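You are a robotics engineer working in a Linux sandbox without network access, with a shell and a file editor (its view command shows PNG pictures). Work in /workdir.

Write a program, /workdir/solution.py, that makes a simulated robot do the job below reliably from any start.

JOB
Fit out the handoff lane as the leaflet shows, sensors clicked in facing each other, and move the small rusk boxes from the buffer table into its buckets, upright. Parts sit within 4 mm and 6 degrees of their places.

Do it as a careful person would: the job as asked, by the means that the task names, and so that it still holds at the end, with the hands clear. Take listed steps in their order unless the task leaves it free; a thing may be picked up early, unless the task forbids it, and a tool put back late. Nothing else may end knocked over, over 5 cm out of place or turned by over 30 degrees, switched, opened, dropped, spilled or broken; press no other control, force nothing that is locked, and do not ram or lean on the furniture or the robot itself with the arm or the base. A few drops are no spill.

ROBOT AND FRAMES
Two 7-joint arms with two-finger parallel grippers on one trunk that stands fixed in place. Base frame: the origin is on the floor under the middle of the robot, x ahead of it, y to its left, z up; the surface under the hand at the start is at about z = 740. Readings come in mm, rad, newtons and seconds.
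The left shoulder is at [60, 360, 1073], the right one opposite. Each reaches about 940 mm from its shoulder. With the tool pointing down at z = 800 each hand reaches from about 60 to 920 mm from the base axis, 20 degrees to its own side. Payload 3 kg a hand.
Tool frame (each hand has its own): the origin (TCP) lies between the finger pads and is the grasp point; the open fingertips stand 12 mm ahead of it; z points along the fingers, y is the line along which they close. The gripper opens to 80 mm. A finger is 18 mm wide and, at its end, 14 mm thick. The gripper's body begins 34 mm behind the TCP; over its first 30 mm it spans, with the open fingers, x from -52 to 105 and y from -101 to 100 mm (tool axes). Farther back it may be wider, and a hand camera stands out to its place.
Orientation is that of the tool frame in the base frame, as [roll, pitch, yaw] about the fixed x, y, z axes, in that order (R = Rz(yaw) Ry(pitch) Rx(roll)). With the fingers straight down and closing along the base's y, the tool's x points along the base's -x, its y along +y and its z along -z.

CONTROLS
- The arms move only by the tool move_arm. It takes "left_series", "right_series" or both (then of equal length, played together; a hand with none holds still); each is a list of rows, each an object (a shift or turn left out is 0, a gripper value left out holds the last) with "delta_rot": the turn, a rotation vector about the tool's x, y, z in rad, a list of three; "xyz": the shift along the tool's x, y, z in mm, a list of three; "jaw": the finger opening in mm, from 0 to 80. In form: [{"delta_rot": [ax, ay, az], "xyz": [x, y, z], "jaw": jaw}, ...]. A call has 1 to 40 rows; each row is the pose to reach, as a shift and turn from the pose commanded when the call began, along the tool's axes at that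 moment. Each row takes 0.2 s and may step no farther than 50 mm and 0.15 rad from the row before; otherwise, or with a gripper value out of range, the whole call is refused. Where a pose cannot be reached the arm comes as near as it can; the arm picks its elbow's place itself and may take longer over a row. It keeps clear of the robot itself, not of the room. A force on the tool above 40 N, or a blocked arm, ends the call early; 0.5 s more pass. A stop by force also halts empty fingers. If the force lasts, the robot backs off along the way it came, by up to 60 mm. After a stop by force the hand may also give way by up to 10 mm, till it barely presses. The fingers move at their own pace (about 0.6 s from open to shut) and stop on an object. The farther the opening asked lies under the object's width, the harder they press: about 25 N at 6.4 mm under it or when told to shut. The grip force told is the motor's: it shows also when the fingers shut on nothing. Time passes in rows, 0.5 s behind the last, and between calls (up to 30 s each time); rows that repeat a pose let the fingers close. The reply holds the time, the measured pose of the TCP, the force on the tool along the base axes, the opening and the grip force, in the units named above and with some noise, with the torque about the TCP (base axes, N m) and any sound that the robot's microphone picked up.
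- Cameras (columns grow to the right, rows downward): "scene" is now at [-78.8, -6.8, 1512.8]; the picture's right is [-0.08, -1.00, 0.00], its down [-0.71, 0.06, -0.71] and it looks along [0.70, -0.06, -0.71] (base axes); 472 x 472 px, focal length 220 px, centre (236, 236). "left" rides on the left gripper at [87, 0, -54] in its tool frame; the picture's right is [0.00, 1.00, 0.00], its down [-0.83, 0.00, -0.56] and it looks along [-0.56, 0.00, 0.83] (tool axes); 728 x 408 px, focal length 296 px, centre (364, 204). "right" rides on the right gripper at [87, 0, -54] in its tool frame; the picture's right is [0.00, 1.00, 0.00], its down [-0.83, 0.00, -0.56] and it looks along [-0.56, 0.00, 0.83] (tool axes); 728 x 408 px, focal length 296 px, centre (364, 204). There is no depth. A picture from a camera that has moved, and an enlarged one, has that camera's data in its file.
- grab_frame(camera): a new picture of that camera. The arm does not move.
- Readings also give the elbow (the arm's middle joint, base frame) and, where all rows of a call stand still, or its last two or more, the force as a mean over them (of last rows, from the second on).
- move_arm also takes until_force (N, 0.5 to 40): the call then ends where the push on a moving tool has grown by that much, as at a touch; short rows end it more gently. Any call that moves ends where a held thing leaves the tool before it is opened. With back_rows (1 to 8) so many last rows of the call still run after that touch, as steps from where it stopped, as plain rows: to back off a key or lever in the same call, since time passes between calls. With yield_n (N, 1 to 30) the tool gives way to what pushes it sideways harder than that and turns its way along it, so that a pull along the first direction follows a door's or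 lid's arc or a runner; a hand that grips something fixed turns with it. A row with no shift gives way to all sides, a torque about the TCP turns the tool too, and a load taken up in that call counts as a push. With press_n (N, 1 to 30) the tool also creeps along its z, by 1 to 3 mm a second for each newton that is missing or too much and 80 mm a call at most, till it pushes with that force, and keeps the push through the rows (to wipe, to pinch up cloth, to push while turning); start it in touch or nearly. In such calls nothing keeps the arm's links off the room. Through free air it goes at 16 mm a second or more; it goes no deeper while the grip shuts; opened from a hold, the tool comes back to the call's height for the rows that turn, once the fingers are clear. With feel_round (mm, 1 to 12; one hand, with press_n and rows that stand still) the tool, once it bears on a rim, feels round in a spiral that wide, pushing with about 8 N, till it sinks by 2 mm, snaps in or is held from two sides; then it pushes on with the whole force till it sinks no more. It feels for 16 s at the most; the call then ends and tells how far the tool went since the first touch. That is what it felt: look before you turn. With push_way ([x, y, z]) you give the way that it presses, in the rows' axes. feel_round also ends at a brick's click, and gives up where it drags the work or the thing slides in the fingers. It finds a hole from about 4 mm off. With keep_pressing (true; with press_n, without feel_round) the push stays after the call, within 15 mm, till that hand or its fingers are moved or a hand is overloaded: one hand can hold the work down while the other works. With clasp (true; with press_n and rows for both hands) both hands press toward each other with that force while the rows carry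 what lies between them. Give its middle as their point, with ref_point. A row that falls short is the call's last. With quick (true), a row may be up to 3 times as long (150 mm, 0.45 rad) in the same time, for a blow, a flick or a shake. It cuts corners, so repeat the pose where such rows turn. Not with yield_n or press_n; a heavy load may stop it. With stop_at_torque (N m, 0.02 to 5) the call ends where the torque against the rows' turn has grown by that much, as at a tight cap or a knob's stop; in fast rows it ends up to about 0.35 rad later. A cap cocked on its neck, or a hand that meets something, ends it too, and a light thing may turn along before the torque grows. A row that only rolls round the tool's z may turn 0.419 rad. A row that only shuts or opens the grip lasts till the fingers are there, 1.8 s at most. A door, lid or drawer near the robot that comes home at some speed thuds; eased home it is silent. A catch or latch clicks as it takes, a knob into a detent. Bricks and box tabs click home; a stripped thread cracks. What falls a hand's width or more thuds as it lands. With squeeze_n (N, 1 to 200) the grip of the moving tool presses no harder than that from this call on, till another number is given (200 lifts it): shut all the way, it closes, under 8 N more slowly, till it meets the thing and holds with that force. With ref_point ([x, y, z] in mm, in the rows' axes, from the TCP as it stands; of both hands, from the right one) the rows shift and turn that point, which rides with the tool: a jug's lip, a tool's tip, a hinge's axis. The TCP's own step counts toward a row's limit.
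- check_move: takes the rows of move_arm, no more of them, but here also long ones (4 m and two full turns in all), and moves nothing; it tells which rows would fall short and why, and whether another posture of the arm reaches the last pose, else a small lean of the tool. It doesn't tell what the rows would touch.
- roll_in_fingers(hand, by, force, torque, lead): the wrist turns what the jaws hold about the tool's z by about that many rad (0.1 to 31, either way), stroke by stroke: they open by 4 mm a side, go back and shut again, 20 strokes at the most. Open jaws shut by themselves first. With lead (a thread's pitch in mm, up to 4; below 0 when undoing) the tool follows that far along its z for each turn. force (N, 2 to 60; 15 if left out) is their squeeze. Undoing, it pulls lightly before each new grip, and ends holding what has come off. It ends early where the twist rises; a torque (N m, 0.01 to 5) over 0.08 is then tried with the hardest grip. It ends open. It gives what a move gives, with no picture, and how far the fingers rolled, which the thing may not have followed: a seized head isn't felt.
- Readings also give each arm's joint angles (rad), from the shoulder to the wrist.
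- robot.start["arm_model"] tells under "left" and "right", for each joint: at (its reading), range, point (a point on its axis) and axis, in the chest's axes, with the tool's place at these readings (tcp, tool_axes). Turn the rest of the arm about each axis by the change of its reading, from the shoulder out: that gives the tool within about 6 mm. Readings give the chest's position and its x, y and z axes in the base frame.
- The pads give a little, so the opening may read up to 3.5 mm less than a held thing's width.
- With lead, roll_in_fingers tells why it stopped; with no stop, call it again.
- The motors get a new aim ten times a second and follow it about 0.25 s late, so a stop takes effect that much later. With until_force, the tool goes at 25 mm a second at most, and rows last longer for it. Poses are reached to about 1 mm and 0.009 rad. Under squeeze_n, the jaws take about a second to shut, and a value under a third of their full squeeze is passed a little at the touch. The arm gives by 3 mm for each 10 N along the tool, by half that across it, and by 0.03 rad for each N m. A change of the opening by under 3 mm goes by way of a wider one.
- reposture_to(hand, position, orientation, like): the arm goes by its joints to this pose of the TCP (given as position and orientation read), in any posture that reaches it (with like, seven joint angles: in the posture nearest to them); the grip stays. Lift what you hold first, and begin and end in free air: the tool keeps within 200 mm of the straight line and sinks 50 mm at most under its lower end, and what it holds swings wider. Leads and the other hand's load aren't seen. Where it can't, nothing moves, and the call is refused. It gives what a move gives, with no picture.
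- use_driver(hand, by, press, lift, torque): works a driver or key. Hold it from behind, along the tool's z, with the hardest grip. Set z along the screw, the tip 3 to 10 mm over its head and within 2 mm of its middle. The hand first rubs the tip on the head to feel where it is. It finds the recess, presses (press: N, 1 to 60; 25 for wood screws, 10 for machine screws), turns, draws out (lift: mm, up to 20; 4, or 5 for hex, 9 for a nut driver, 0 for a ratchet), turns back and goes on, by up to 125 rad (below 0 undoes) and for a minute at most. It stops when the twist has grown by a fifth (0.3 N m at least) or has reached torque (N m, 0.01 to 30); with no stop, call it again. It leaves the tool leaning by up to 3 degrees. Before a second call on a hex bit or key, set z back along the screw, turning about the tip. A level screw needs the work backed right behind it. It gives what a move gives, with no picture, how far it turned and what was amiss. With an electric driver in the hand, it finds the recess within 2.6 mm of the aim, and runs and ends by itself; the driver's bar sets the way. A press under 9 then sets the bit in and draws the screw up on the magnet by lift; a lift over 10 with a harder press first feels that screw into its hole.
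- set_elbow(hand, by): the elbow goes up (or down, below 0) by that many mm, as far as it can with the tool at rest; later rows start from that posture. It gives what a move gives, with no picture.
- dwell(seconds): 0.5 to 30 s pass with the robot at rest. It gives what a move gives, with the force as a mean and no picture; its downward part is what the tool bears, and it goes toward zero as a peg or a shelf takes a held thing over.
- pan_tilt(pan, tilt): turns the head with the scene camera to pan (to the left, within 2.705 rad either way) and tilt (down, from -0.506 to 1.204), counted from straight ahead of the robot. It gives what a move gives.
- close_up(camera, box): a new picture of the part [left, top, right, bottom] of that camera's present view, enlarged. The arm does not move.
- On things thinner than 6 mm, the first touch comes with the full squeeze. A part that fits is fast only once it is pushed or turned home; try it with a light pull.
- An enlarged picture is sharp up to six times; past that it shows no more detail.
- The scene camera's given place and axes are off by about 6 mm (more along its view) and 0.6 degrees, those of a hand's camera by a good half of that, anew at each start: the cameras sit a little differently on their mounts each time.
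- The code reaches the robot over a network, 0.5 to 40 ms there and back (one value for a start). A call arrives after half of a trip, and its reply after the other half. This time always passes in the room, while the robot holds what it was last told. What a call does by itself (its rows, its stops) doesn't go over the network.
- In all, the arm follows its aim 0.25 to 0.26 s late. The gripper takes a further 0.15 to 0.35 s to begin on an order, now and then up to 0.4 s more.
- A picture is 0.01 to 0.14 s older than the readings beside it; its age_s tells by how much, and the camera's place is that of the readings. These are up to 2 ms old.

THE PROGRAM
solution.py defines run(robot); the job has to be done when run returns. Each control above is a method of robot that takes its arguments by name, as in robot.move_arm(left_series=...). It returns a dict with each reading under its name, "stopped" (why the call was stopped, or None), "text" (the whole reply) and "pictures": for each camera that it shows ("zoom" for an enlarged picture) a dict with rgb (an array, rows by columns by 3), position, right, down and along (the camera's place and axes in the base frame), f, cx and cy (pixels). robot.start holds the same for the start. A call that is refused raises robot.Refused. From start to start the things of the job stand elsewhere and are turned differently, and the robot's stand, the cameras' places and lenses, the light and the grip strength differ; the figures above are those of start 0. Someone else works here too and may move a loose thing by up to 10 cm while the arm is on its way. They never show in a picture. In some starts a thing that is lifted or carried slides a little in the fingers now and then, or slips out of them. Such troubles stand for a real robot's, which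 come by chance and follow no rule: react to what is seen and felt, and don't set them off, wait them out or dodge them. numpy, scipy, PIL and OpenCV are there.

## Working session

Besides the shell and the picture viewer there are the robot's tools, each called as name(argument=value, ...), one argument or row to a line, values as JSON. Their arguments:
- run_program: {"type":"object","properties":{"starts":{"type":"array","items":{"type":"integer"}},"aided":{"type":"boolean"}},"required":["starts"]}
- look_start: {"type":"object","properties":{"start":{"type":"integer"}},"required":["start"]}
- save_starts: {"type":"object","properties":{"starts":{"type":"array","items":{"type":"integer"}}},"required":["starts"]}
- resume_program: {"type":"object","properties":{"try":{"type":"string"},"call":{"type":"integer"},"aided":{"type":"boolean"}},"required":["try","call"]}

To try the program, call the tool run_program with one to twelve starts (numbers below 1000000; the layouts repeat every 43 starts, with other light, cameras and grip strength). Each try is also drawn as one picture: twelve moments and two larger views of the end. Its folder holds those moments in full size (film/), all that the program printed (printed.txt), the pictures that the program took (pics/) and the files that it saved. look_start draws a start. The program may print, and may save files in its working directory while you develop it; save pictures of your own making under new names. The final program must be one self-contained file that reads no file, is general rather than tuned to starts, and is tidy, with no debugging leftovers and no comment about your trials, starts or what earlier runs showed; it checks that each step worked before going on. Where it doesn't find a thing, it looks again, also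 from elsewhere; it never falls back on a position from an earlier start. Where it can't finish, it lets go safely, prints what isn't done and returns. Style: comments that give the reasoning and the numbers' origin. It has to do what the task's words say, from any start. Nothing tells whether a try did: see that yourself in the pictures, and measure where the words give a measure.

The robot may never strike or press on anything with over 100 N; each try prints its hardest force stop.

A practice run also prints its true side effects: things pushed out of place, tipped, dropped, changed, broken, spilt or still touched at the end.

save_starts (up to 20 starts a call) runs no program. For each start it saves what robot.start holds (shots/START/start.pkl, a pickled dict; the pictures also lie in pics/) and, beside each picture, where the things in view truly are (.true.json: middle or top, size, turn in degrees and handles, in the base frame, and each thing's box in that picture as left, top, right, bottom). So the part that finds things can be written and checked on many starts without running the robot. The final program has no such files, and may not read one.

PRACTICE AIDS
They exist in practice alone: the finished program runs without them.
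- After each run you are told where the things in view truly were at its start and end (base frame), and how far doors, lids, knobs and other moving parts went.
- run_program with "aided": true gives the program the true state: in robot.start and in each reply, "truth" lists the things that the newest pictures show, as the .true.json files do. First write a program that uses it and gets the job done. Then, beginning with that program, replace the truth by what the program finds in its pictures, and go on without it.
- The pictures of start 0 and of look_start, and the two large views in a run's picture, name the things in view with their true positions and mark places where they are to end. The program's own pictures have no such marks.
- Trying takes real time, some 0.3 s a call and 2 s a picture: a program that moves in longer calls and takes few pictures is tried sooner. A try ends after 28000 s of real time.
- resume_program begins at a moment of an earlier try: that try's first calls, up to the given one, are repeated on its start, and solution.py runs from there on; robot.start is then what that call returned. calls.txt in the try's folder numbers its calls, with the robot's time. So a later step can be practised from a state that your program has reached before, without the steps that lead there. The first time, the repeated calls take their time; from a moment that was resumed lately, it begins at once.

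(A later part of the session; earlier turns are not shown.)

run_program(
  starts=[129,130,131,132,133,134,135,136,137,138,139,140],
)

```text
start 129: the program ran to its end; ended at 179 s after 88 calls; force stops 0; side effects: none; picture: runs/022_start129/film.png
truly, at the start (base frame, mm): lane bucket middle [649.0, -265.0, 756.0], turned 75.0 degrees; lane bucket middle [464.0, -180.0, 756.0], turned 55.0 degrees; lane bucket middle [562.0, -510.0, 756.0], turned -156.0 degrees; lane bucket middle [840.0, -253.0, 756.0], turned 95.0 degrees; guide rail middle [622.0, -387.0, 750.0], turned -93.0 degrees; guide rail middle [645.0, -430.0, 750.0], turned -89.0 degrees; small rusk box middle [782.0, 330.0, 817.0], turned -91.0 degrees; small rusk box middle [532.0, 396.0, 817.0], turned 149.0 degrees; small rusk box middle [609.0, 384.0, 817.0], turned -96.0 degrees; small rusk box middle [631.0, 233.0, 817.0], turned 43.0 degrees; small rusk box middle [776.0, 396.0, 817.0], turned -91.0 degrees; small rusk box middle [707.0, 244.0, 817.0], turned -92.0 degrees; small rusk box middle [628.0, 309.0, 817.0], turned -93.0 degrees; small rusk box middle [706.0, 322.0, 817.0], turned 42.0 degrees; small rusk box middle [538.0, 294.0, 817.0], turned -67.0 degrees; small rusk box middle [706.0, 392.0, 817.0], turned -87.0 degrees
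truly, at the end (base frame, mm): lane bucket middle [649.0, -265.0, 756.0], turned 75.0 degrees; lane bucket middle [464.0, -180.0, 756.0], turned 55.0 degrees; lane bucket middle [562.0, -510.0, 756.0], turned -156.0 degrees; lane bucket middle [840.0, -253.0, 756.0], turned 95.0 degrees; guide rail middle [622.0, -387.0, 750.0], turned -93.0 degrees; guide rail middle [645.0, -430.0, 750.0], turned -89.0 degrees; small rusk box middle [782.0, 330.0, 817.0], turned -91.0 degrees; small rusk box middle [532.0, 396.0, 817.0], turned 149.0 degrees; small rusk box middle [609.0, 384.0, 817.0], turned -96.0 degrees; small rusk box middle [631.0, 233.0, 817.0], turned 43.0 degrees; small rusk box middle [776.0, 396.0, 817.0], turned -91.0 degrees; small rusk box middle [707.0, 244.0, 817.0], turned -92.0 degrees; small rusk box middle [628.0, 309.0, 817.0], turned -93.0 degrees; small rusk box middle [706.0, 322.0, 817.0], turned 42.0 degrees; small rusk box middle [538.0, 294.0, 817.0], turned -67.0 degrees; small rusk box middle [706.0, 392.0, 817.0], turned -87.0 degrees
EXC , in advance
    take(cell, move)
    ~~~~^^^^^^^^^^^^
  File "solution.py", line 1662, in take
    review(cell, views, [other], EVIDENT if other is part else GONE)
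    ~~~~~~^^^^^^^^^^^^^^^^^^^^^^^^^^^^^^^^^^^^^^^^^^^^^^^^^^^^^^^^^^
TypeError: review() takes 3 positional arguments but 4 were given

EXC , in advance
    take(cell, move)
    ~~~~^^^^^^^^^^^^
  File "solution.py", line 1662, in take
    review(cell, views, [other], EVIDENT if other is part else GONE)
    ~~~~~~^^^^^^^^^^^^^^^^^^^^^^^^^^^^^^^^^^^^^^^^^^^^^^^^^^^^^^^^^^
TypeError: review() takes 3 positional arguments but 4 were given

EXC , in advance
    take(cell, move)
    ~~~~^^^^^^^^^^^^
  File "solution.py", line 1662, in take
    review(cell, views, [other], EVIDENT if other is part else GONE)
    ~~~~~~^^^^^^^^^^^^^^^^^^^^^^^^^^^^^^^^^^^^^^^^^^^^^^^^^^^^^^^^^^
TypeError: review() takes 3 positional arguments but 4 were given

EXC , in advance
    take(cell, move)
    ~~~~^^^^^^^^^^^^
  File "solution.py", line 1662, in take
    review(cell, views, [other], EVIDENT if other is part else GONE)
    ~~~~~~^^^^^^^^^^^^^^^^^^^^^^^^^^^^^^^^^^^^^^^^^^^^^^^^^^^^^^^^^^
TypeError: review() takes 3 positional arguments but 4 were given

EXC , in advance
    take(cell, move)
    ~~~~^^^^^^^^^^^^
  File "solution.py", line 1662, in take
    review(cell, views, [other], EVIDENT if other is part else GONE)
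    ~~~~~~^^^^^^^^^^^^^^^^^^^^^^^^^^^^^^^^^^^^^^^^^^^^^^^^^^^^^^^^^^
TypeError: review() takes 3 positional arguments but 4 were given

EXC , in advance
    take(cell, move)
    ~~~~^^^^^^^^^^^^
  File "solution.py", line 1662, in take
    review(cell, views, [other], EVIDENT if other is part else GONE)
    ~~~~~~^^^^^^^^^^^^^^^^^^^^^^^^^^^^^^^^^^^^^^^^^^^^^^^^^^^^^^^^^^
TypeError: review() takes 3 positional arguments but 4 were given

Not done: bucket 1, bucket 2, bucket 3, bucket 4, left rail, right rail, eye, reflector, right box of row 1, left box of row 1, middle box of row 1, right box of row 2, left box of row 2, middle box o
cpu 41 wall 282

start 130: the program ran to its end; ended at 189 s after 91 calls; force stops 0; side effects: none; picture: runs/022_start130/film.png
truly, at the start (base frame, mm): lane bucket middle [570.0, -132.0, 756.0], turned -84.0 degrees; lane bucket middle [426.0, 1.0, 756.0], turned -82.0 degrees; lane bucket middle [726.0, -188.0, 756.0], turned -90.0 degrees; lane bucket middle [827.0, -150.0, 756.0], turned -81.0 degrees; guide rail middle [536.0, -251.0, 750.0], turned -96.0 degrees; guide rail middle [594.0, -402.0, 750.0], turned -91.0 degrees; small rusk box middle [797.0, 397.0, 817.0], turned -87.0 degrees; small rusk box middle [543.0, 492.0, 817.0], turned -76.0 degrees; small rusk box middle [616.0, 474.0, 817.0], turned -84.0 degrees; small rusk box middle [639.0, 348.0, 817.0], turned -85.0 degrees; small rusk box middle [787.0, 496.0, 817.0], turned -87.0 degrees; small rusk box middle [705.0, 328.0, 817.0], turned -87.0 degrees; small rusk box middle [618.0, 410.0, 817.0], turned -99.0 degrees; small rusk box middle [719.0, 429.0, 817.0], turned 177.0 degrees; small rusk box middle [531.0, 421.0, 817.0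], turned -82.0 degrees; small rusk box middle [698.0, 492.0, 817.0], turned -82.0 degrees
truly, at the end (base frame, mm): lane bucket middle [570.0, -132.0, 756.0], turned -84.0 degrees; lane bucket middle [426.0, 1.0, 756.0], turned -82.0 degrees; lane bucket middle [726.0, -188.0, 756.0], turned -90.0 degrees; lane bucket middle [827.0, -150.0, 756.0], turned -81.0 degrees; guide rail middle [536.0, -251.0, 750.0], turned -96.0 degrees; guide rail middle [594.0, -402.0, 750.0], turned -91.0 degrees; small rusk box middle [797.0, 397.0, 817.0], turned -87.0 degrees; small rusk box middle [543.0, 492.0, 817.0], turned -76.0 degrees; small rusk box middle [616.0, 474.0, 817.0], turned -84.0 degrees; small rusk box middle [639.0, 348.0, 817.0], turned -85.0 degrees; small rusk box middle [787.0, 496.0, 817.0], turned -87.0 degrees; small rusk box middle [705.0, 328.0, 817.0], turned -87.0 degrees; small rusk box middle [618.0, 410.0, 817.0], turned -99.0 degrees; small rusk box middle [719.0, 429.0, 817.0], turned 177.0 degrees; small rusk box middle [531.0, 421.0, 817.0], turned -82.0 degrees; small rusk box middle [698.0, 492.0, 817.0], turned -82.0 degrees
EXC , in advance
    take(cell, move)
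    ~~~~^^^^^^^^^^^^
  File "solution.py", line 1662, in take
    review(cell, views, [other], EVIDENT if other is part else GONE)
    ~~~~~~^^^^^^^^^^^^^^^^^^^^^^^^^^^^^^^^^^^^^^^^^^^^^^^^^^^^^^^^^^
TypeError: review() takes 3 positional arguments but 4 were given

EXC , in advance
    take(cell, move)
    ~~~~^^^^^^^^^^^^
  File "solution.py", line 1662, in take
    review(cell, views, [other], EVIDENT if other is part else GONE)
    ~~~~~~^^^^^^^^^^^^^^^^^^^^^^^^^^^^^^^^^^^^^^^^^^^^^^^^^^^^^^^^^^
TypeError: review() takes 3 positional arguments but 4 were given

EXC , in advance
    take(cell, move)
    ~~~~^^^^^^^^^^^^
  File "solution.py", line 1662, in take
    review(cell, views, [other], EVIDENT if other is part else GONE)
    ~~~~~~^^^^^^^^^^^^^^^^^^^^^^^^^^^^^^^^^^^^^^^^^^^^^^^^^^^^^^^^^^
TypeError: review() takes 3 positional arguments but 4 were given

EXC , in advance
    take(cell, move)
    ~~~~^^^^^^^^^^^^
  File "solution.py", line 1662, in take
    review(cell, views, [other], EVIDENT if other is part else GONE)
    ~~~~~~^^^^^^^^^^^^^^^^^^^^^^^^^^^^^^^^^^^^^^^^^^^^^^^^^^^^^^^^^^
TypeError: review() takes 3 positional arguments but 4 were given

EXC , in advance
    take(cell, move)
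    ~~~~^^^^^^^^^^^^
  File "solution.py", line 1662, in take
    review(cell, views, [other], EVIDENT if other is part else GONE)
    ~~~~~~^^^^^^^^^^^^^^^^^^^^^^^^^^^^^^^^^^^^^^^^^^^^^^^^^^^^^^^^^^
TypeError: review() takes 3 positional arguments but 4 were given

EXC , in advance
    take(cell, move)
    ~~~~^^^^^^^^^^^^
  File "solution.py", line 1662, in take
    review(cell, views, [other], EVIDENT if other is part else GONE)
    ~~~~~~^^^^^^^^^^^^^^^^^^^^^^^^^^^^^^^^^^^^^^^^^^^^^^^^^^^^^^^^^^
TypeError: review() takes 3 positional arguments but 4 were given

Not done: bucket 1, bucket 2, bucket 3, bucket 4, left rail, right rail, eye, reflector, right box of row 1, left box of row 1, middle box of row 1, right box of row 2, left box of row 2, middle box o
cpu 41 wall 286

start 131: the program ran to its end; ended at 165 s after 85 calls; force stops 0; side effects: none; picture: runs/022_start131/film.png
truly, at the start (base frame, mm): lane bucket middle [514.0, -278.0, 756.0], turned -39.0 degrees; lane bucket middle [642.0, -295.0, 756.0], turned -84.0 degrees; lane bucket middle [739.0, -308.0, 756.0], turned -89.0 degrees; lane bucket middle [819.0, -310.0, 756.0], turned -95.0 degrees; guide rail middle [556.0, -416.0, 750.0], turned -93.0 degrees; guide rail middle [605.0, -556.0, 750.0], turned 46.0 degrees; small rusk box middle [785.0, 273.0, 817.0], turned -67.0 degrees; small rusk box middle [555.0, 338.0, 817.0], turned 124.0 degrees; small rusk box middle [634.0, 362.0, 817.0], turned 178.0 degrees; small rusk box middle [637.0, 171.0, 817.0], turned -95.0 degrees; small rusk box middle [771.0, 358.0, 817.0], turned 89.0 degrees; small rusk box middle [712.0, 191.0, 817.0], turned -137.0 degrees; small rusk box middle [632.0, 269.0, 817.0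], turned 68.0 degrees; small rusk box middle [711.0, 281.0, 817.0], turned -81.0 degrees; small rusk box middle [527.0, 259.0, 817.0], turned -91.0 degrees; small rusk box middle [706.0, 342.0, 817.0], turned -87.0 degrees
truly, at the end (base frame, mm): lane bucket middle [514.0, -278.0, 756.0], turned -39.0 degrees; lane bucket middle [642.0, -295.0, 756.0], turned -84.0 degrees; lane bucket middle [739.0, -308.0, 756.0], turned -89.0 degrees; lane bucket middle [819.0, -310.0, 756.0], turned -95.0 degrees; guide rail middle [556.0, -416.0, 750.0], turned -93.0 degrees; guide rail middle [605.0, -556.0, 750.0], turned 46.0 degrees; small rusk box middle [785.0, 273.0, 817.0], turned -67.0 degrees; small rusk box middle [555.0, 338.0, 817.0], turned 124.0 degrees; small rusk box middle [634.0, 362.0, 817.0], turned 178.0 degrees; small rusk box middle [637.0, 171.0, 817.0], turned -95.0 degrees; small rusk box middle [771.0, 358.0, 817.0], turned 89.0 degrees; small rusk box middle [712.0, 191.0, 817.0], turned -137.0 degrees; small rusk box middle [632.0, 269.0, 817.0], turned 68.0 degrees; small rusk box middle [711.0, 281.0, 817.0], turned -81.0 degrees; small rusk box middle [527.0, 259.0, 817.0], turned -91.0 degrees; small rusk box middle [706.0, 342.0, 817.0], turned -87.0 degrees
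EXC , in advance
    take(cell, move)
    ~~~~^^^^^^^^^^^^
  File "solution.py", line 1662, in take
    review(cell, views, [other], EVIDENT if other is part else GONE)
    ~~~~~~^^^^^^^^^^^^^^^^^^^^^^^^^^^^^^^^^^^^^^^^^^^^^^^^^^^^^^^^^^
TypeError: review() takes 3 positional arguments but 4 were given

EXC , in advance
    take(cell, move)
    ~~~~^^^^^^^^^^^^
  File "solution.py", line 1662, in take
    review(cell, views, [other], EVIDENT if other is part else GONE)
    ~~~~~~^^^^^^^^^^^^^^^^^^^^^^^^^^^^^^^^^^^^^^^^^^^^^^^^^^^^^^^^^^
TypeError: review() takes 3 positional arguments but 4 were given

EXC , in advance
    take(cell, move)
    ~~~~^^^^^^^^^^^^
  File "solution.py", line 1662, in take
    review(cell, views, [other], EVIDENT if other is part else GONE)
    ~~~~~~^^^^^^^^^^^^^^^^^^^^^^^^^^^^^^^^^^^^^^^^^^^^^^^^^^^^^^^^^^
TypeError: review() takes 3 positional arguments but 4 were given

EXC , in advance
    take(cell, move)
    ~~~~^^^^^^^^^^^^
  File "solution.py", line 1662, in take
    review(cell, views, [other], EVIDENT if other is part else GONE)
    ~~~~~~^^^^^^^^^^^^^^^^^^^^^^^^^^^^^^^^^^^^^^^^^^^^^^^^^^^^^^^^^^
TypeError: review() takes 3 positional arguments but 4 were given

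EXC , in advance
    take(cell, move)
    ~~~~^^^^^^^^^^^^
  File "solution.py", line 1662, in take
    review(cell, views, [other], EVIDENT if other is part else GONE)
    ~~~~~~^^^^^^^^^^^^^^^^^^^^^^^^^^^^^^^^^^^^^^^^^^^^^^^^^^^^^^^^^^
TypeError: review() takes 3 positional arguments but 4 were given

EXC , in advance
    take(cell, move)
    ~~~~^^^^^^^^^^^^
  File "solution.py", line 1662, in take
    review(cell, views, [other], EVIDENT if other is part else GONE)
    ~~~~~~^^^^^^^^^^^^^^^^^^^^^^^^^^^^^^^^^^^^^^^^^^^^^^^^^^^^^^^^^^
TypeError: review() takes 3 positional arguments but 4 were given

Not done: bucket 1, bucket 2, bucket 3, bucket 4, left rail, right rail, eye, reflector, right box of row 1, left box of row 1, middle box of row 1, right box of row 2, left box of row 2, middle box o
cpu 40 wall 278

start 132: the program ran to its end; ended at 177 s after 90 calls; force stops 0; side effects: none; picture: runs/022_start132/film.png
truly, at the start (base frame, mm): lane bucket middle [401.0, -64.0, 756.0], turned 117.0 degrees; lane bucket middle [528.0, -219.0, 756.0], turned 169.0 degrees; lane bucket middle [796.0, -201.0, 756.0], turned -75.0 degrees; lane bucket middle [653.0, -98.0, 756.0], turned 179.0 degrees; guide rail middle [557.0, -482.0, 750.0], turned -70.0 degrees; guide rail middle [644.0, -368.0, 750.0], turned -87.0 degrees; small rusk box middle [791.0, 394.0, 817.0], turned 48.0 degrees; small rusk box middle [551.0, 487.0, 817.0], turned -77.0 degrees; small rusk box middle [624.0, 444.0, 817.0], turned -89.0 degrees; small rusk box middle [627.0, 266.0, 817.0], turned -143.0 degrees; small rusk box middle [766.0, 482.0, 817.0], turned -80.0 degrees; small rusk box middle [717.0, 289.0, 817.0], turned -91.0 degrees; small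 rusk box middle [610.0, 380.0, 817.0], turned -68.0 degrees; small rusk box middle [688.0, 371.0, 817.0], turned -72.0 degrees; small rusk box middle [535.0, 359.0, 817.0], turned -85.0 degrees; small rusk box middle [696.0, 450.0, 817.0], turned -92.0 degrees
truly, at the end (base frame, mm): lane bucket middle [432.0, -8.0, 756.0], turned 118.0 degrees; lane bucket middle [528.0, -219.0, 756.0], turned 169.0 degrees; lane bucket middle [796.0, -201.0, 756.0], turned -75.0 degrees; lane bucket middle [653.0, -98.0, 756.0], turned 179.0 degrees; guide rail middle [557.0, -482.0, 750.0], turned -70.0 degrees; guide rail middle [644.0, -368.0, 750.0], turned -87.0 degrees; small rusk box middle [791.0, 394.0, 817.0], turned 48.0 degrees; small rusk box middle [551.0, 487.0, 817.0], turned -77.0 degrees; small rusk box middle [624.0, 444.0, 817.0], turned -89.0 degrees; small rusk box middle [627.0, 266.0, 817.0], turned -143.0 degrees; small rusk box middle [766.0, 482.0, 817.0], turned -80.0 degrees; small rusk box middle [717.0, 289.0, 817.0], turned -91.0 degrees; small rusk box middle [610.0, 380.0, 817.0], turned -68.0 degrees; small rusk box middle [688.0, 371.0, 817.0], turned -72.0 degrees; small rusk box middle [535.0, 359.0, 817.0], turned -85.0 degrees; small rusk box middle [696.0, 450.0, 817.0], turned -92.0 degrees
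EXC , in advance
    take(cell, move)
    ~~~~^^^^^^^^^^^^
  File "solution.py", line 1662, in take
    review(cell, views, [other], EVIDENT if other is part else GONE)
    ~~~~~~^^^^^^^^^^^^^^^^^^^^^^^^^^^^^^^^^^^^^^^^^^^^^^^^^^^^^^^^^^
TypeError: review() takes 3 positional arguments but 4 were given

EXC , in advance
    take(cell, move)
    ~~~~^^^^^^^^^^^^
  File "solution.py", line 1662, in take
    review(cell, views, [other], EVIDENT if other is part else GONE)
    ~~~~~~^^^^^^^^^^^^^^^^^^^^^^^^^^^^^^^^^^^^^^^^^^^^^^^^^^^^^^^^^^
TypeError: review() takes 3 positional arguments but 4 were given

EXC , in advance
    take(cell, move)
    ~~~~^^^^^^^^^^^^
  File "solution.py", line 1662, in take
    review(cell, views, [other], EVIDENT if other is part else GONE)
    ~~~~~~^^^^^^^^^^^^^^^^^^^^^^^^^^^^^^^^^^^^^^^^^^^^^^^^^^^^^^^^^^
TypeError: review() takes 3 positional arguments but 4 were given

EXC , in advance
    take(cell, move)
    ~~~~^^^^^^^^^^^^
  File "solution.py", line 1662, in take
    review(cell, views, [other], EVIDENT if other is part else GONE)
    ~~~~~~^^^^^^^^^^^^^^^^^^^^^^^^^^^^^^^^^^^^^^^^^^^^^^^^^^^^^^^^^^
TypeError: review() takes 3 positional arguments but 4 were given

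EXC , in advance
    take(cell, move)
    ~~~~^^^^^^^^^^^^
  File "solution.py", line 1662, in take
    review(cell, views, [other], EVIDENT if other is part else GONE)
    ~~~~~~^^^^^^^^^^^^^^^^^^^^^^^^^^^^^^^^^^^^^^^^^^^^^^^^^^^^^^^^^^
TypeError: review() takes 3 positional arguments but 4 were given

EXC , in advance
    take(cell, move)
    ~~~~^^^^^^^^^^^^
  File "solution.py", line 1662, in take
    review(cell, views, [other], EVIDENT if other is part else GONE)
    ~~~~~~^^^^^^^^^^^^^^^^^^^^^^^^^^^^^^^^^^^^^^^^^^^^^^^^^^^^^^^^^^
TypeError: review() takes 3 positional arguments but 4 were given

Not done: bucket 1, bucket 2, bucket 3, bucket 4, left rail, right rail, eye, reflector, right box of row 1, left box of row 1, middle box of row 1, right box of row 2, left box of row 2, middle box o
cpu 40 wall 269

start 133: the program ran to its end; ended at 163 s after 87 calls; force stops 0; side effects: none; picture: runs/022_start133/film.png
truly, at the start (base frame, mm): lane bucket middle [483.0, -256.0, 756.0], turned 35.0 degrees; lane bucket middle [780.0, -555.0, 756.0], turned 177.0 degrees; lane bucket middle [704.0, -195.0, 756.0], turned -23.0 degrees; lane bucket middle [884.0, -256.0, 756.0], turned -68.0 degrees; guide rail middle [495.0, -366.0, 750.0], turned -98.0 degrees; guide rail middle [695.0, -430.0, 750.0], turned -89.0 degrees; small rusk box middle [819.0, 322.0, 817.0], turned 101.0 degrees; small rusk box middle [578.0, 389.0, 817.0], turned 83.0 degrees; small rusk box middle [689.0, 397.0, 817.0], turned -99.0 degrees; small rusk box middle [670.0, 223.0, 817.0], turned -95.0 degrees; small rusk box middle [833.0, 395.0, 817.0], turned -170.0 degrees; small rusk box middle [765.0, 237.0, 817.0], turned -95.0 degrees; small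 rusk box middle [668.0, 325.0, 817.0], turned -105.0 degrees; small rusk box middle [742.0, 305.0, 817.0], turned 32.0 degrees; small rusk box middle [581.0, 300.0, 817.0], turned -90.0 degrees; small rusk box middle [756.0, 392.0, 817.0], turned -87.0 degrees
truly, at the end (base frame, mm): lane bucket middle [483.0, -256.0, 756.0], turned 35.0 degrees; lane bucket middle [780.0, -555.0, 756.0], turned 177.0 degrees; lane bucket middle [704.0, -195.0, 756.0], turned -23.0 degrees; lane bucket middle [884.0, -256.0, 756.0], turned -68.0 degrees; guide rail middle [495.0, -366.0, 750.0], turned -98.0 degrees; guide rail middle [695.0, -430.0, 750.0], turned -89.0 degrees; small rusk box middle [819.0, 322.0, 817.0], turned 101.0 degrees; small rusk box middle [578.0, 389.0, 817.0], turned 83.0 degrees; small rusk box middle [689.0, 397.0, 817.0], turned -99.0 degrees; small rusk box middle [670.0, 223.0, 817.0], turned -95.0 degrees; small rusk box middle [833.0, 395.0, 817.0], turned -170.0 degrees; small rusk box middle [765.0, 237.0, 817.0], turned -95.0 degrees; small rusk box middle [668.0, 325.0, 817.0], turned -105.0 degrees; small rusk box middle [742.0, 305.0, 817.0], turned 32.0 degrees; small rusk box middle [581.0, 300.0, 817.0], turned -90.0 degrees; small rusk box middle [756.0, 392.0, 817.0], turned -87.0 degrees
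EXC , in advance
    take(cell, move)
    ~~~~^^^^^^^^^^^^
  File "solution.py", line 1662, in take
    review(cell, views, [other], EVIDENT if other is part else GONE)
    ~~~~~~^^^^^^^^^^^^^^^^^^^^^^^^^^^^^^^^^^^^^^^^^^^^^^^^^^^^^^^^^^
TypeError: review() takes 3 positional arguments but 4 were given

EXC , in advance
    take(cell, move)
    ~~~~^^^^^^^^^^^^
  File "solution.py", line 1662, in take
    review(cell, views, [other], EVIDENT if other is part else GONE)
    ~~~~~~^^^^^^^^^^^^^^^^^^^^^^^^^^^^^^^^^^^^^^^^^^^^^^^^^^^^^^^^^^
TypeError: review() takes 3 positional arguments but 4 were given

EXC , in advance
    take(cell, move)
    ~~~~^^^^^^^^^^^^
  File "solution.py", line 1662, in take
    review(cell, views, [other], EVIDENT if other is part else GONE)
    ~~~~~~^^^^^^^^^^^^^^^^^^^^^^^^^^^^^^^^^^^^^^^^^^^^^^^^^^^^^^^^^^
TypeError: review() takes 3 positional arguments but 4 were given

EXC , in advance
    take(cell, move)
    ~~~~^^^^^^^^^^^^
  File "solution.py", line 1662, in take
    review(cell, views, [other], EVIDENT if other is part else GONE)
    ~~~~~~^^^^^^^^^^^^^^^^^^^^^^^^^^^^^^^^^^^^^^^^^^^^^^^^^^^^^^^^^^
TypeError: review() takes 3 positional arguments but 4 were given

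EXC , in advance
    take(cell, move)
    ~~~~^^^^^^^^^^^^
  File "solution.py", line 1662, in take
    review(cell, views, [other], EVIDENT if other is part else GONE)
    ~~~~~~^^^^^^^^^^^^^^^^^^^^^^^^^^^^^^^^^^^^^^^^^^^^^^^^^^^^^^^^^^
TypeError: review() takes 3 positional arguments but 4 were given

EXC , in advance
    take(cell, move)
    ~~~~^^^^^^^^^^^^
  File "solution.py", line 1662, in take
    review(cell, views, [other], EVIDENT if other is part else GONE)
    ~~~~~~^^^^^^^^^^^^^^^^^^^^^^^^^^^^^^^^^^^^^^^^^^^^^^^^^^^^^^^^^^
TypeError: review() takes 3 positional arguments but 4 were given

Not done: bucket 1, bucket 2, bucket 3, bucket 4, left rail, right rail, eye, reflector, right box of row 1, left box of row 1, middle box of row 1, right box of row 2, left box of row 2, middle box o
cpu 37 wall 262

start 134: the program ran to its end; ended at 163 s after 85 calls; force stops 0; side effects: none; picture: runs/022_start134/film.png
truly, at the start (base frame, mm): lane bucket middle [477.0, -235.0, 756.0], turned 26.0 degrees; lane bucket middle [664.0, -223.0, 756.0], turned -106.0 degrees; lane bucket middle [765.0, -230.0, 756.0], turned -92.0 degrees; lane bucket middle [871.0, -209.0, 756.0], turned -100.0 degrees; guide rail middle [595.0, -98.0, 750.0], turned -89.0 degrees; guide rail middle [706.0, -340.0, 750.0], turned 86.0 degrees; small rusk box middle [821.0, 347.0, 817.0], turned -168.0 degrees; small rusk box middle [613.0, 450.0, 817.0], turned -91.0 degrees; small rusk box middle [684.0, 430.0, 817.0], turned -42.0 degrees; small rusk box middle [686.0, 270.0, 817.0], turned -95.0 degrees; small rusk box middle [848.0, 454.0, 817.0], turned 26.0 degrees; small rusk box middle [753.0, 304.0, 817.0], turned -89.0 degrees; small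 rusk box middle [674.0, 356.0, 817.0], turned 75.0 degrees; small rusk box middle [758.0, 361.0, 817.0], turned -90.0 degrees; small rusk box middle [592.0, 361.0, 817.0], turned -121.0 degrees; small rusk box middle [759.0, 419.0, 817.0], turned -83.0 degrees
truly, at the end (base frame, mm): lane bucket middle [477.0, -235.0, 756.0], turned 26.0 degrees; lane bucket middle [664.0, -223.0, 756.0], turned -106.0 degrees; lane bucket middle [765.0, -230.0, 756.0], turned -92.0 degrees; lane bucket middle [871.0, -209.0, 756.0], turned -100.0 degrees; guide rail middle [595.0, -98.0, 750.0], turned -89.0 degrees; guide rail middle [706.0, -340.0, 750.0], turned 86.0 degrees; small rusk box middle [821.0, 347.0, 817.0], turned -168.0 degrees; small rusk box middle [613.0, 450.0, 817.0], turned -91.0 degrees; small rusk box middle [684.0, 430.0, 817.0], turned -42.0 degrees; small rusk box middle [686.0, 270.0, 817.0], turned -95.0 degrees; small rusk box middle [848.0, 454.0, 817.0], turned 26.0 degrees; small rusk box middle [753.0, 304.0, 817.0], turned -89.0 degrees; small rusk box middle [674.0, 356.0, 817.0], turned 75.0 degrees; small rusk box middle [758.0, 361.0, 817.0], turned -90.0 degrees; small rusk box middle [592.0, 361.0, 817.0], turned -121.0 degrees; small rusk box middle [759.0, 419.0, 817.0], turned -83.0 degrees
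EXC , in advance
    take(cell, move)
    ~~~~^^^^^^^^^^^^
  File "solution.py", line 1662, in take
    review(cell, views, [other], EVIDENT if other is part else GONE)
    ~~~~~~^^^^^^^^^^^^^^^^^^^^^^^^^^^^^^^^^^^^^^^^^^^^^^^^^^^^^^^^^^
TypeError: review() takes 3 positional arguments but 4 were given

EXC , in advance
    take(cell, move)
    ~~~~^^^^^^^^^^^^
  File "solution.py", line 1662, in take
    review(cell, views, [other], EVIDENT if other is part else GONE)
    ~~~~~~^^^^^^^^^^^^^^^^^^^^^^^^^^^^^^^^^^^^^^^^^^^^^^^^^^^^^^^^^^
TypeError: review() takes 3 positional arguments but 4 were given

EXC , in advance
    take(cell, move)
    ~~~~^^^^^^^^^^^^
  File "solution.py", line 1662, in take
    review(cell, views, [other], EVIDENT if other is part else GONE)
    ~~~~~~^^^^^^^^^^^^^^^^^^^^^^^^^^^^^^^^^^^^^^^^^^^^^^^^^^^^^^^^^^
TypeError: review() takes 3 positional arguments but 4 were given

EXC , in advance
    take(cell, move)
    ~~~~^^^^^^^^^^^^
  File "solution.py", line 1662, in take
    review(cell, views, [other], EVIDENT if other is part else GONE)
    ~~~~~~^^^^^^^^^^^^^^^^^^^^^^^^^^^^^^^^^^^^^^^^^^^^^^^^^^^^^^^^^^
TypeError: review() takes 3 positional arguments but 4 were given

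EXC , in advance
    take(cell, move)
    ~~~~^^^^^^^^^^^^
  File "solution.py", line 1662, in take
    review(cell, views, [other], EVIDENT if other is part else GONE)
    ~~~~~~^^^^^^^^^^^^^^^^^^^^^^^^^^^^^^^^^^^^^^^^^^^^^^^^^^^^^^^^^^
TypeError: review() takes 3 positional arguments but 4 were given

EXC , in advance
    take(cell, move)
    ~~~~^^^^^^^^^^^^
  File "solution.py", line 1662, in take
    review(cell, views, [other], EVIDENT if other is part else GONE)
    ~~~~~~^^^^^^^^^^^^^^^^^^^^^^^^^^^^^^^^^^^^^^^^^^^^^^^^^^^^^^^^^^
TypeError: review() takes 3 positional arguments but 4 were given

Not done: bucket 1, bucket 2, bucket 3, bucket 4, left rail, right rail, eye, reflector, right box of row 1, left box of row 1, middle box of row 1, right box of row 2, left box of row 2, middle box o
cpu 37 wall 263

start 135: the program ran to its end; ended at 174 s after 86 calls; force stops 0; side effects: none; picture: runs/022_start135/film.png
truly, at the start (base frame, mm): lane bucket middle [400.0, -240.0, 756.0], turned -156.0 degrees; lane bucket middle [613.0, -279.0, 756.0], turned -95.0 degrees; lane bucket middle [667.0, -151.0, 756.0], turned 11.0 degrees; lane bucket middle [744.0, -255.0, 756.0], turned -165.0 degrees; guide rail middle [627.0, -382.0, 750.0], turned -87.0 degrees; guide rail middle [639.0, -464.0, 750.0], turned -89.0 degrees; small rusk box middle [776.0, 329.0, 817.0], turned -78.0 degrees; small rusk box middle [542.0, 380.0, 817.0], turned -70.0 degrees; small rusk box middle [627.0, 375.0, 817.0], turned -79.0 degrees; small rusk box middle [627.0, 216.0, 817.0], turned -169.0 degrees; small rusk box middle [785.0, 394.0, 817.0], turned -85.0 degrees; small rusk box middle [699.0, 221.0, 817.0], turned -88.0 degrees; small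 rusk box middle [617.0, 300.0, 817.0], turned 87.0 degrees; small rusk box middle [694.0, 296.0, 817.0], turned -93.0 degrees; small rusk box middle [534.0, 290.0, 817.0], turned -88.0 degrees; small rusk box middle [705.0, 395.0, 817.0], turned -88.0 degrees
truly, at the end (base frame, mm): lane bucket middle [400.0, -240.0, 756.0], turned -156.0 degrees; lane bucket middle [613.0, -279.0, 756.0], turned -95.0 degrees; lane bucket middle [667.0, -151.0, 756.0], turned 11.0 degrees; lane bucket middle [744.0, -255.0, 756.0], turned -165.0 degrees; guide rail middle [627.0, -382.0, 750.0], turned -87.0 degrees; guide rail middle [639.0, -464.0, 750.0], turned -89.0 degrees; small rusk box middle [776.0, 329.0, 817.0], turned -78.0 degrees; small rusk box middle [542.0, 380.0, 817.0], turned -70.0 degrees; small rusk box middle [627.0, 375.0, 817.0], turned -79.0 degrees; small rusk box middle [627.0, 216.0, 817.0], turned -169.0 degrees; small rusk box middle [785.0, 394.0, 817.0], turned -85.0 degrees; small rusk box middle [699.0, 221.0, 817.0], turned -88.0 degrees; small rusk box middle [617.0, 300.0, 817.0], turned 87.0 degrees; small rusk box middle [694.0, 296.0, 817.0], turned -93.0 degrees; small rusk box middle [534.0, 290.0, 817.0], turned -88.0 degrees; small rusk box middle [705.0, 395.0, 817.0], turned -88.0 degrees
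EXC , in advance
    take(cell, move)
    ~~~~^^^^^^^^^^^^
  File "solution.py", line 1662, in take
    review(cell, views, [other], EVIDENT if other is part else GONE)
    ~~~~~~^^^^^^^^^^^^^^^^^^^^^^^^^^^^^^^^^^^^^^^^^^^^^^^^^^^^^^^^^^
TypeError: review() takes 3 positional arguments but 4 were given

EXC , in advance
    take(cell, move)
    ~~~~^^^^^^^^^^^^
  File "solution.py", line 1662, in take
    review(cell, views, [other], EVIDENT if other is part else GONE)
    ~~~~~~^^^^^^^^^^^^^^^^^^^^^^^^^^^^^^^^^^^^^^^^^^^^^^^^^^^^^^^^^^
TypeError: review() takes 3 positional arguments but 4 were given

EXC , in advance
    take(cell, move)
    ~~~~^^^^^^^^^^^^
  File "solution.py", line 1662, in take
    review(cell, views, [other], EVIDENT if other is part else GONE)
    ~~~~~~^^^^^^^^^^^^^^^^^^^^^^^^^^^^^^^^^^^^^^^^^^^^^^^^^^^^^^^^^^
TypeError: review() takes 3 positional arguments but 4 were given

EXC , in advance
    take(cell, move)
    ~~~~^^^^^^^^^^^^
  File "solution.py", line 1662, in take
    review(cell, views, [other], EVIDENT if other is part else GONE)
    ~~~~~~^^^^^^^^^^^^^^^^^^^^^^^^^^^^^^^^^^^^^^^^^^^^^^^^^^^^^^^^^^
TypeError: review() takes 3 positional arguments but 4 were given

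EXC , in advance
    take(cell, move)
    ~~~~^^^^^^^^^^^^
  File "solution.py", line 1662, in take
    review(cell, views, [other], EVIDENT if other is part else GONE)
    ~~~~~~^^^^^^^^^^^^^^^^^^^^^^^^^^^^^^^^^^^^^^^^^^^^^^^^^^^^^^^^^^
TypeError: review() takes 3 positional arguments but 4 were given

EXC , in advance
    take(cell, move)
    ~~~~^^^^^^^^^^^^
  File "solution.py", line 1662, in take
    review(cell, views, [other], EVIDENT if other is part else GONE)
    ~~~~~~^^^^^^^^^^^^^^^^^^^^^^^^^^^^^^^^^^^^^^^^^^^^^^^^^^^^^^^^^^
TypeError: review() takes 3 positional arguments but 4 were given

Not done: bucket 1, bucket 2, bucket 3, bucket 4, left rail, right rail, eye, reflector, right box of row 1, left box of row 1, middle box of row 1, right box of row 2, left box of row 2, middle box o
cpu 41 wall 275

start 136: the program ran to its end; ended at 178 s after 90 calls; force stops 0; side effects: none; picture: runs/022_start136/film.png
truly, at the start (base frame, mm): lane bucket middle [549.0, -82.0, 756.0], turned 159.0 degrees; lane bucket middle [716.0, -134.0, 756.0], turned -112.0 degrees; lane bucket middle [822.0, -112.0, 756.0], turned 97.0 degrees; lane bucket middle [910.0, -137.0, 756.0], turned -92.0 degrees; guide rail middle [666.0, -276.0, 750.0], turned -98.0 degrees; guide rail middle [734.0, -337.0, 750.0], turned -90.0 degrees; small rusk box middle [866.0, 399.0, 817.0], turned -2.0 degrees; small rusk box middle [658.0, 482.0, 817.0], turned -20.0 degrees; small rusk box middle [724.0, 494.0, 817.0], turned -89.0 degrees; small rusk box middle [730.0, 342.0, 817.0], turned 42.0 degrees; small rusk box middle [890.0, 488.0, 817.0], turned -93.0 degrees; small rusk box middle [824.0, 330.0, 817.0], turned -93.0 degrees; small rusk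 box middle [725.0, 411.0, 817.0], turned -90.0 degrees; small rusk box middle [801.0, 445.0, 817.0], turned -82.0 degrees; small rusk box middle [646.0, 410.0, 817.0], turned -112.0 degrees; small rusk box middle [799.0, 522.0, 817.0], turned -29.0 degrees
truly, at the end (base frame, mm): lane bucket middle [549.0, -82.0, 756.0], turned 159.0 degrees; lane bucket middle [716.0, -134.0, 756.0], turned -112.0 degrees; lane bucket middle [822.0, -112.0, 756.0], turned 97.0 degrees; lane bucket middle [910.0, -137.0, 756.0], turned -92.0 degrees; guide rail middle [666.0, -276.0, 750.0], turned -98.0 degrees; guide rail middle [734.0, -337.0, 750.0], turned -90.0 degrees; small rusk box middle [866.0, 399.0, 817.0], turned -2.0 degrees; small rusk box middle [658.0, 482.0, 817.0], turned -20.0 degrees; small rusk box middle [724.0, 494.0, 817.0], turned -89.0 degrees; small rusk box middle [730.0, 342.0, 817.0], turned 42.0 degrees; small rusk box middle [890.0, 488.0, 817.0], turned -93.0 degrees; small rusk box middle [824.0, 330.0, 817.0], turned -93.0 degrees; small rusk box middle [725.0, 411.0, 817.0], turned -90.0 degrees; small rusk box middle [801.0, 445.0, 817.0], turned -82.0 degrees; small rusk box middle [646.0, 410.0, 817.0], turned -112.0 degrees; small rusk box middle [799.0, 522.0, 817.0], turned -29.0 degrees
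EXC , in advance
    take(cell, move)
    ~~~~^^^^^^^^^^^^
  File "solution.py", line 1662, in take
    review(cell, views, [other], EVIDENT if other is part else GONE)
    ~~~~~~^^^^^^^^^^^^^^^^^^^^^^^^^^^^^^^^^^^^^^^^^^^^^^^^^^^^^^^^^^
TypeError: review() takes 3 positional arguments but 4 were given

EXC , in advance
    take(cell, move)
    ~~~~^^^^^^^^^^^^
  File "solution.py", line 1662, in take
    review(cell, views, [other], EVIDENT if other is part else GONE)
    ~~~~~~^^^^^^^^^^^^^^^^^^^^^^^^^^^^^^^^^^^^^^^^^^^^^^^^^^^^^^^^^^
TypeError: review() takes 3 positional arguments but 4 were given

EXC , in advance
    take(cell, move)
    ~~~~^^^^^^^^^^^^
  File "solution.py", line 1662, in take
    review(cell, views, [other], EVIDENT if other is part else GONE)
    ~~~~~~^^^^^^^^^^^^^^^^^^^^^^^^^^^^^^^^^^^^^^^^^^^^^^^^^^^^^^^^^^
TypeError: review() takes 3 positional arguments but 4 were given

EXC , in advance
    take(cell, move)
    ~~~~^^^^^^^^^^^^
  File "solution.py", line 1662, in take
    review(cell, views, [other], EVIDENT if other is part else GONE)
    ~~~~~~^^^^^^^^^^^^^^^^^^^^^^^^^^^^^^^^^^^^^^^^^^^^^^^^^^^^^^^^^^
TypeError: review() takes 3 positional arguments but 4 were given

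EXC , in advance
    take(cell, move)
    ~~~~^^^^^^^^^^^^
  File "solution.py", line 1662, in take
    review(cell, views, [other], EVIDENT if other is part else GONE)
    ~~~~~~^^^^^^^^^^^^^^^^^^^^^^^^^^^^^^^^^^^^^^^^^^^^^^^^^^^^^^^^^^
TypeError: review() takes 3 positional arguments but 4 were given

EXC , in advance
    take(cell, move)
    ~~~~^^^^^^^^^^^^
  File "solution.py", line 1662, in take
    review(cell, views, [other], EVIDENT if other is part else GONE)
    ~~~~~~^^^^^^^^^^^^^^^^^^^^^^^^^^^^^^^^^^^^^^^^^^^^^^^^^^^^^^^^^^
TypeError: review() takes 3 positional arguments but 4 were given

Not done: bucket 1, bucket 2, bucket 3, bucket 4, left rail, right rail, eye, reflector, right box of row 1, left box of row 1, middle box of row 1, right box of row 2, left box of row 2, middle box o
cpu 50 wall 294

start 137: the program ran to its end; ended at 226 s after 100 calls; force stops 0; side effects: none; picture: runs/022_start137/film.png
truly, at the start (base frame, mm): lane bucket middle [446.0, -212.0, 756.0], turned -42.0 degrees; lane bucket middle [608.0, -210.0, 756.0], turned 100.0 degrees; lane bucket middle [715.0, -168.0, 756.0], turned -82.0 degrees; lane bucket middle [823.0, -234.0, 756.0], turned -66.0 degrees; guide rail middle [462.0, -375.0, 750.0], turned 94.0 degrees; guide rail middle [731.0, -391.0, 750.0], turned -175.0 degrees; small rusk box middle [771.0, 295.0, 817.0], turned 10.0 degrees; small rusk box middle [550.0, 382.0, 817.0], turned -13.0 degrees; small rusk box middle [617.0, 400.0, 817.0], turned -95.0 degrees; small rusk box middle [620.0, 222.0, 817.0], turned -84.0 degrees; small rusk box middle [785.0, 363.0, 817.0], turned -88.0 degrees; small rusk box middle [722.0, 221.0, 817.0], turned -93.0 degrees; small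 rusk box middle [620.0, 340.0, 817.0], turned -93.0 degrees; small rusk box middle [695.0, 293.0, 817.0], turned -18.0 degrees; small rusk box middle [554.0, 302.0, 817.0], turned -90.0 degrees; small rusk box middle [701.0, 363.0, 817.0], turned 91.0 degrees
truly, at the end (base frame, mm): lane bucket middle [446.0, -212.0, 756.0], turned -42.0 degrees; lane bucket middle [608.0, -210.0, 756.0], turned 100.0 degrees; lane bucket middle [715.0, -168.0, 756.0], turned -82.0 degrees; lane bucket middle [823.0, -234.0, 756.0], turned -66.0 degrees; guide rail middle [462.0, -375.0, 750.0], turned 94.0 degrees; guide rail middle [731.0, -391.0, 750.0], turned -175.0 degrees; small rusk box middle [771.0, 295.0, 817.0], turned 10.0 degrees; small rusk box middle [550.0, 382.0, 817.0], turned -13.0 degrees; small rusk box middle [617.0, 400.0, 817.0], turned -95.0 degrees; small rusk box middle [620.0, 222.0, 817.0], turned -84.0 degrees; small rusk box middle [785.0, 363.0, 817.0], turned -88.0 degrees; small rusk box middle [722.0, 221.0, 817.0], turned -93.0 degrees; small rusk box middle [620.0, 340.0, 817.0], turned -93.0 degrees; small rusk box middle [695.0, 293.0, 817.0], turned -18.0 degrees; small rusk box middle [554.0, 302.0, 817.0], turned -90.0 degrees; small rusk box middle [701.0, 363.0, 817.0], turned 91.0 degrees
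EXC , in advance
    take(cell, move)
    ~~~~^^^^^^^^^^^^
  File "solution.py", line 1662, in take
    review(cell, views, [other], EVIDENT if other is part else GONE)
    ~~~~~~^^^^^^^^^^^^^^^^^^^^^^^^^^^^^^^^^^^^^^^^^^^^^^^^^^^^^^^^^^
TypeError: review() takes 3 positional arguments but 4 were given

EXC , in advance
    take(cell, move)
    ~~~~^^^^^^^^^^^^
  File "solution.py", line 1662, in take
    review(cell, views, [other], EVIDENT if other is part else GONE)
    ~~~~~~^^^^^^^^^^^^^^^^^^^^^^^^^^^^^^^^^^^^^^^^^^^^^^^^^^^^^^^^^^
TypeError: review() takes 3 positional arguments but 4 were given

EXC , in advance
    take(cell, move)
    ~~~~^^^^^^^^^^^^
  File "solution.py", line 1662, in take
    review(cell, views, [other], EVIDENT if other is part else GONE)
    ~~~~~~^^^^^^^^^^^^^^^^^^^^^^^^^^^^^^^^^^^^^^^^^^^^^^^^^^^^^^^^^^
TypeError: review() takes 3 positional arguments but 4 were given

EXC , in advance
    take(cell, move)
    ~~~~^^^^^^^^^^^^
  File "solution.py", line 1662, in take
    review(cell, views, [other], EVIDENT if other is part else GONE)
    ~~~~~~^^^^^^^^^^^^^^^^^^^^^^^^^^^^^^^^^^^^^^^^^^^^^^^^^^^^^^^^^^
TypeError: review() takes 3 positional arguments but 4 were given

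EXC , in advance
    take(cell, move)
    ~~~~^^^^^^^^^^^^
  File "solution.py", line 1662, in take
    review(cell, views, [other], EVIDENT if other is part else GONE)
    ~~~~~~^^^^^^^^^^^^^^^^^^^^^^^^^^^^^^^^^^^^^^^^^^^^^^^^^^^^^^^^^^
TypeError: review() takes 3 positional arguments but 4 were given

EXC , in advance
    take(cell, move)
    ~~~~^^^^^^^^^^^^
  File "solution.py", line 1662, in take
    review(cell, views, [other], EVIDENT if other is part else GONE)
    ~~~~~~^^^^^^^^^^^^^^^^^^^^^^^^^^^^^^^^^^^^^^^^^^^^^^^^^^^^^^^^^^
TypeError: review() takes 3 positional arguments but 4 were given

Not done: bucket 1, bucket 2, bucket 3, bucket 4, left rail, right rail, eye, reflector, right box of row 1, left box of row 1, middle box of row 1, right box of row 2, left box of row 2, middle box o
cpu 55 wall 317

start 138: the program ran to its end; ended at 181 s after 88 calls; force stops 0; side effects: none; picture: runs/022_start138/film.png
truly, at the start (base frame, mm): lane bucket middle [489.0, -281.0, 756.0], turned 127.0 degrees; lane bucket middle [637.0, -224.0, 756.0], turned -93.0 degrees; lane bucket middle [725.0, -254.0, 756.0], turned -90.0 degrees; lane bucket middle [814.0, -235.0, 756.0], turned -104.0 degrees; guide rail middle [527.0, -511.0, 750.0], turned 82.0 degrees; guide rail middle [568.0, -448.0, 750.0], turned -92.0 degrees; small rusk box middle [776.0, 321.0, 817.0], turned -96.0 degrees; small rusk box middle [557.0, 414.0, 817.0], turned 3.0 degrees; small rusk box middle [637.0, 378.0, 817.0], turned -93.0 degrees; small rusk box middle [637.0, 243.0, 817.0], turned -86.0 degrees; small rusk box middle [802.0, 401.0, 817.0], turned -94.0 degrees; small rusk box middle [713.0, 221.0, 817.0], turned -136.0 degrees; small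 rusk box middle [633.0, 307.0, 817.0], turned -87.0 degrees; small rusk box middle [698.0, 322.0, 817.0], turned -90.0 degrees; small rusk box middle [538.0, 314.0, 817.0], turned -79.0 degrees; small rusk box middle [721.0, 386.0, 817.0], turned -100.0 degrees
truly, at the end (base frame, mm): lane bucket middle [489.0, -281.0, 756.0], turned 127.0 degrees; lane bucket middle [637.0, -224.0, 756.0], turned -93.0 degrees; lane bucket middle [712.0, -342.0, 756.0], turned -88.0 degrees; lane bucket middle [814.0, -235.0, 756.0], turned -104.0 degrees; guide rail middle [527.0, -511.0, 750.0], turned 82.0 degrees; guide rail middle [568.0, -448.0, 750.0], turned -92.0 degrees; small rusk box middle [776.0, 321.0, 817.0], turned -96.0 degrees; small rusk box middle [557.0, 414.0, 817.0], turned 3.0 degrees; small rusk box middle [637.0, 378.0, 817.0], turned -93.0 degrees; small rusk box middle [637.0, 243.0, 817.0], turned -86.0 degrees; small rusk box middle [802.0, 401.0, 817.0], turned -94.0 degrees; small rusk box middle [713.0, 221.0, 817.0], turned -136.0 degrees; small rusk box middle [633.0, 307.0, 817.0], turned -87.0 degrees; small rusk box middle [698.0, 322.0, 817.0], turned -90.0 degrees; small rusk box middle [538.0, 314.0, 817.0], turned -79.0 degrees; small rusk box middle [721.0, 386.0, 817.0], turned -100.0 degrees
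EXC , in advance
    take(cell, move)
    ~~~~^^^^^^^^^^^^
  File "solution.py", line 1662, in take
    review(cell, views, [other], EVIDENT if other is part else GONE)
    ~~~~~~^^^^^^^^^^^^^^^^^^^^^^^^^^^^^^^^^^^^^^^^^^^^^^^^^^^^^^^^^^
TypeError: review() takes 3 positional arguments but 4 were given

EXC , in advance
    take(cell, move)
    ~~~~^^^^^^^^^^^^
  File "solution.py", line 1662, in take
    review(cell, views, [other], EVIDENT if other is part else GONE)
    ~~~~~~^^^^^^^^^^^^^^^^^^^^^^^^^^^^^^^^^^^^^^^^^^^^^^^^^^^^^^^^^^
TypeError: review() takes 3 positional arguments but 4 were given

EXC , in advance
    take(cell, move)
    ~~~~^^^^^^^^^^^^
  File "solution.py", line 1662, in take
    review(cell, views, [other], EVIDENT if other is part else GONE)
    ~~~~~~^^^^^^^^^^^^^^^^^^^^^^^^^^^^^^^^^^^^^^^^^^^^^^^^^^^^^^^^^^
TypeError: review() takes 3 positional arguments but 4 were given

EXC , in advance
    take(cell, move)
    ~~~~^^^^^^^^^^^^
  File "solution.py", line 1662, in take
    review(cell, views, [other], EVIDENT if other is part else GONE)
    ~~~~~~^^^^^^^^^^^^^^^^^^^^^^^^^^^^^^^^^^^^^^^^^^^^^^^^^^^^^^^^^^
TypeError: review() takes 3 positional arguments but 4 were given

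EXC , in advance
    take(cell, move)
    ~~~~^^^^^^^^^^^^
  File "solution.py", line 1662, in take
    review(cell, views, [other], EVIDENT if other is part else GONE)
    ~~~~~~^^^^^^^^^^^^^^^^^^^^^^^^^^^^^^^^^^^^^^^^^^^^^^^^^^^^^^^^^^
TypeError: review() takes 3 positional arguments but 4 were given

EXC , in advance
    take(cell, move)
    ~~~~^^^^^^^^^^^^
  File "solution.py", line 1662, in take
    review(cell, views, [other], EVIDENT if other is part else GONE)
    ~~~~~~^^^^^^^^^^^^^^^^^^^^^^^^^^^^^^^^^^^^^^^^^^^^^^^^^^^^^^^^^^
TypeError: review() takes 3 positional arguments but 4 were given

Not done: bucket 1, bucket 2, bucket 3, bucket 4, left rail, right rail, eye, reflector, right box of row 1, left box of row 1, middle box of row 1, right box of row 2, left box of row 2, middle box o
cpu 40 wall 279

start 139: the program ran to its end; ended at 212 s after 99 calls; force stops 0; side effects: none; picture: runs/022_start139/film.png
truly, at the start (base frame, mm): lane bucket middle [548.0, -309.0, 756.0], turned -161.0 degrees; lane bucket middle [689.0, -322.0, 756.0], turned 96.0 degrees; lane bucket middle [786.0, -296.0, 756.0], turned -87.0 degrees; lane bucket middle [874.0, -309.0, 756.0], turned -94.0 degrees; guide rail middle [639.0, -429.0, 750.0], turned -87.0 degrees; guide rail middle [712.0, -496.0, 750.0], turned -91.0 degrees; small rusk box middle [848.0, 237.0, 817.0], turned -96.0 degrees; small rusk box middle [600.0, 339.0, 817.0], turned -45.0 degrees; small rusk box middle [679.0, 351.0, 817.0], turned 122.0 degrees; small rusk box middle [664.0, 198.0, 817.0], turned -132.0 degrees; small rusk box middle [844.0, 312.0, 817.0], turned -94.0 degrees; small rusk box middle [754.0, 180.0, 817.0], turned -69.0 degrees; small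 rusk box middle [673.0, 274.0, 817.0], turned -93.0 degrees; small rusk box middle [770.0, 276.0, 817.0], turned -95.0 degrees; small rusk box middle [578.0, 253.0, 817.0], turned 18.0 degrees; small rusk box middle [760.0, 337.0, 817.0], turned -91.0 degrees
truly, at the end (base frame, mm): lane bucket middle [548.0, -309.0, 756.0], turned -161.0 degrees; lane bucket middle [689.0, -322.0, 756.0], turned 96.0 degrees; lane bucket middle [786.0, -296.0, 756.0], turned -87.0 degrees; lane bucket middle [874.0, -309.0, 756.0], turned -94.0 degrees; guide rail middle [639.0, -429.0, 750.0], turned -87.0 degrees; guide rail middle [712.0, -496.0, 750.0], turned -91.0 degrees; small rusk box middle [848.0, 237.0, 817.0], turned -96.0 degrees; small rusk box middle [600.0, 339.0, 817.0], turned -45.0 degrees; small rusk box middle [679.0, 351.0, 817.0], turned 122.0 degrees; small rusk box middle [664.0, 198.0, 817.0], turned -132.0 degrees; small rusk box middle [844.0, 312.0, 817.0], turned -94.0 degrees; small rusk box middle [754.0, 180.0, 817.0], turned -69.0 degrees; small rusk box middle [673.0, 274.0, 817.0], turned -93.0 degrees; small rusk box middle [770.0, 276.0, 817.0], turned -95.0 degrees; small rusk box middle [578.0, 253.0, 817.0], turned 18.0 degrees; small rusk box middle [760.0, 337.0, 817.0], turned -91.0 degrees
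EXC , in advance
    take(cell, move)
    ~~~~^^^^^^^^^^^^
  File "solution.py", line 1662, in take
    review(cell, views, [other], EVIDENT if other is part else GONE)
    ~~~~~~^^^^^^^^^^^^^^^^^^^^^^^^^^^^^^^^^^^^^^^^^^^^^^^^^^^^^^^^^^
TypeError: review() takes 3 positional arguments but 4 were given

EXC , in advance
    take(cell, move)
    ~~~~^^^^^^^^^^^^
  File "solution.py", line 1662, in take
    review(cell, views, [other], EVIDENT if other is part else GONE)
    ~~~~~~^^^^^^^^^^^^^^^^^^^^^^^^^^^^^^^^^^^^^^^^^^^^^^^^^^^^^^^^^^
TypeError: review() takes 3 positional arguments but 4 were given

EXC , in advance
    take(cell, move)
    ~~~~^^^^^^^^^^^^
  File "solution.py", line 1662, in take
    review(cell, views, [other], EVIDENT if other is part else GONE)
    ~~~~~~^^^^^^^^^^^^^^^^^^^^^^^^^^^^^^^^^^^^^^^^^^^^^^^^^^^^^^^^^^
TypeError: review() takes 3 positional arguments but 4 were given

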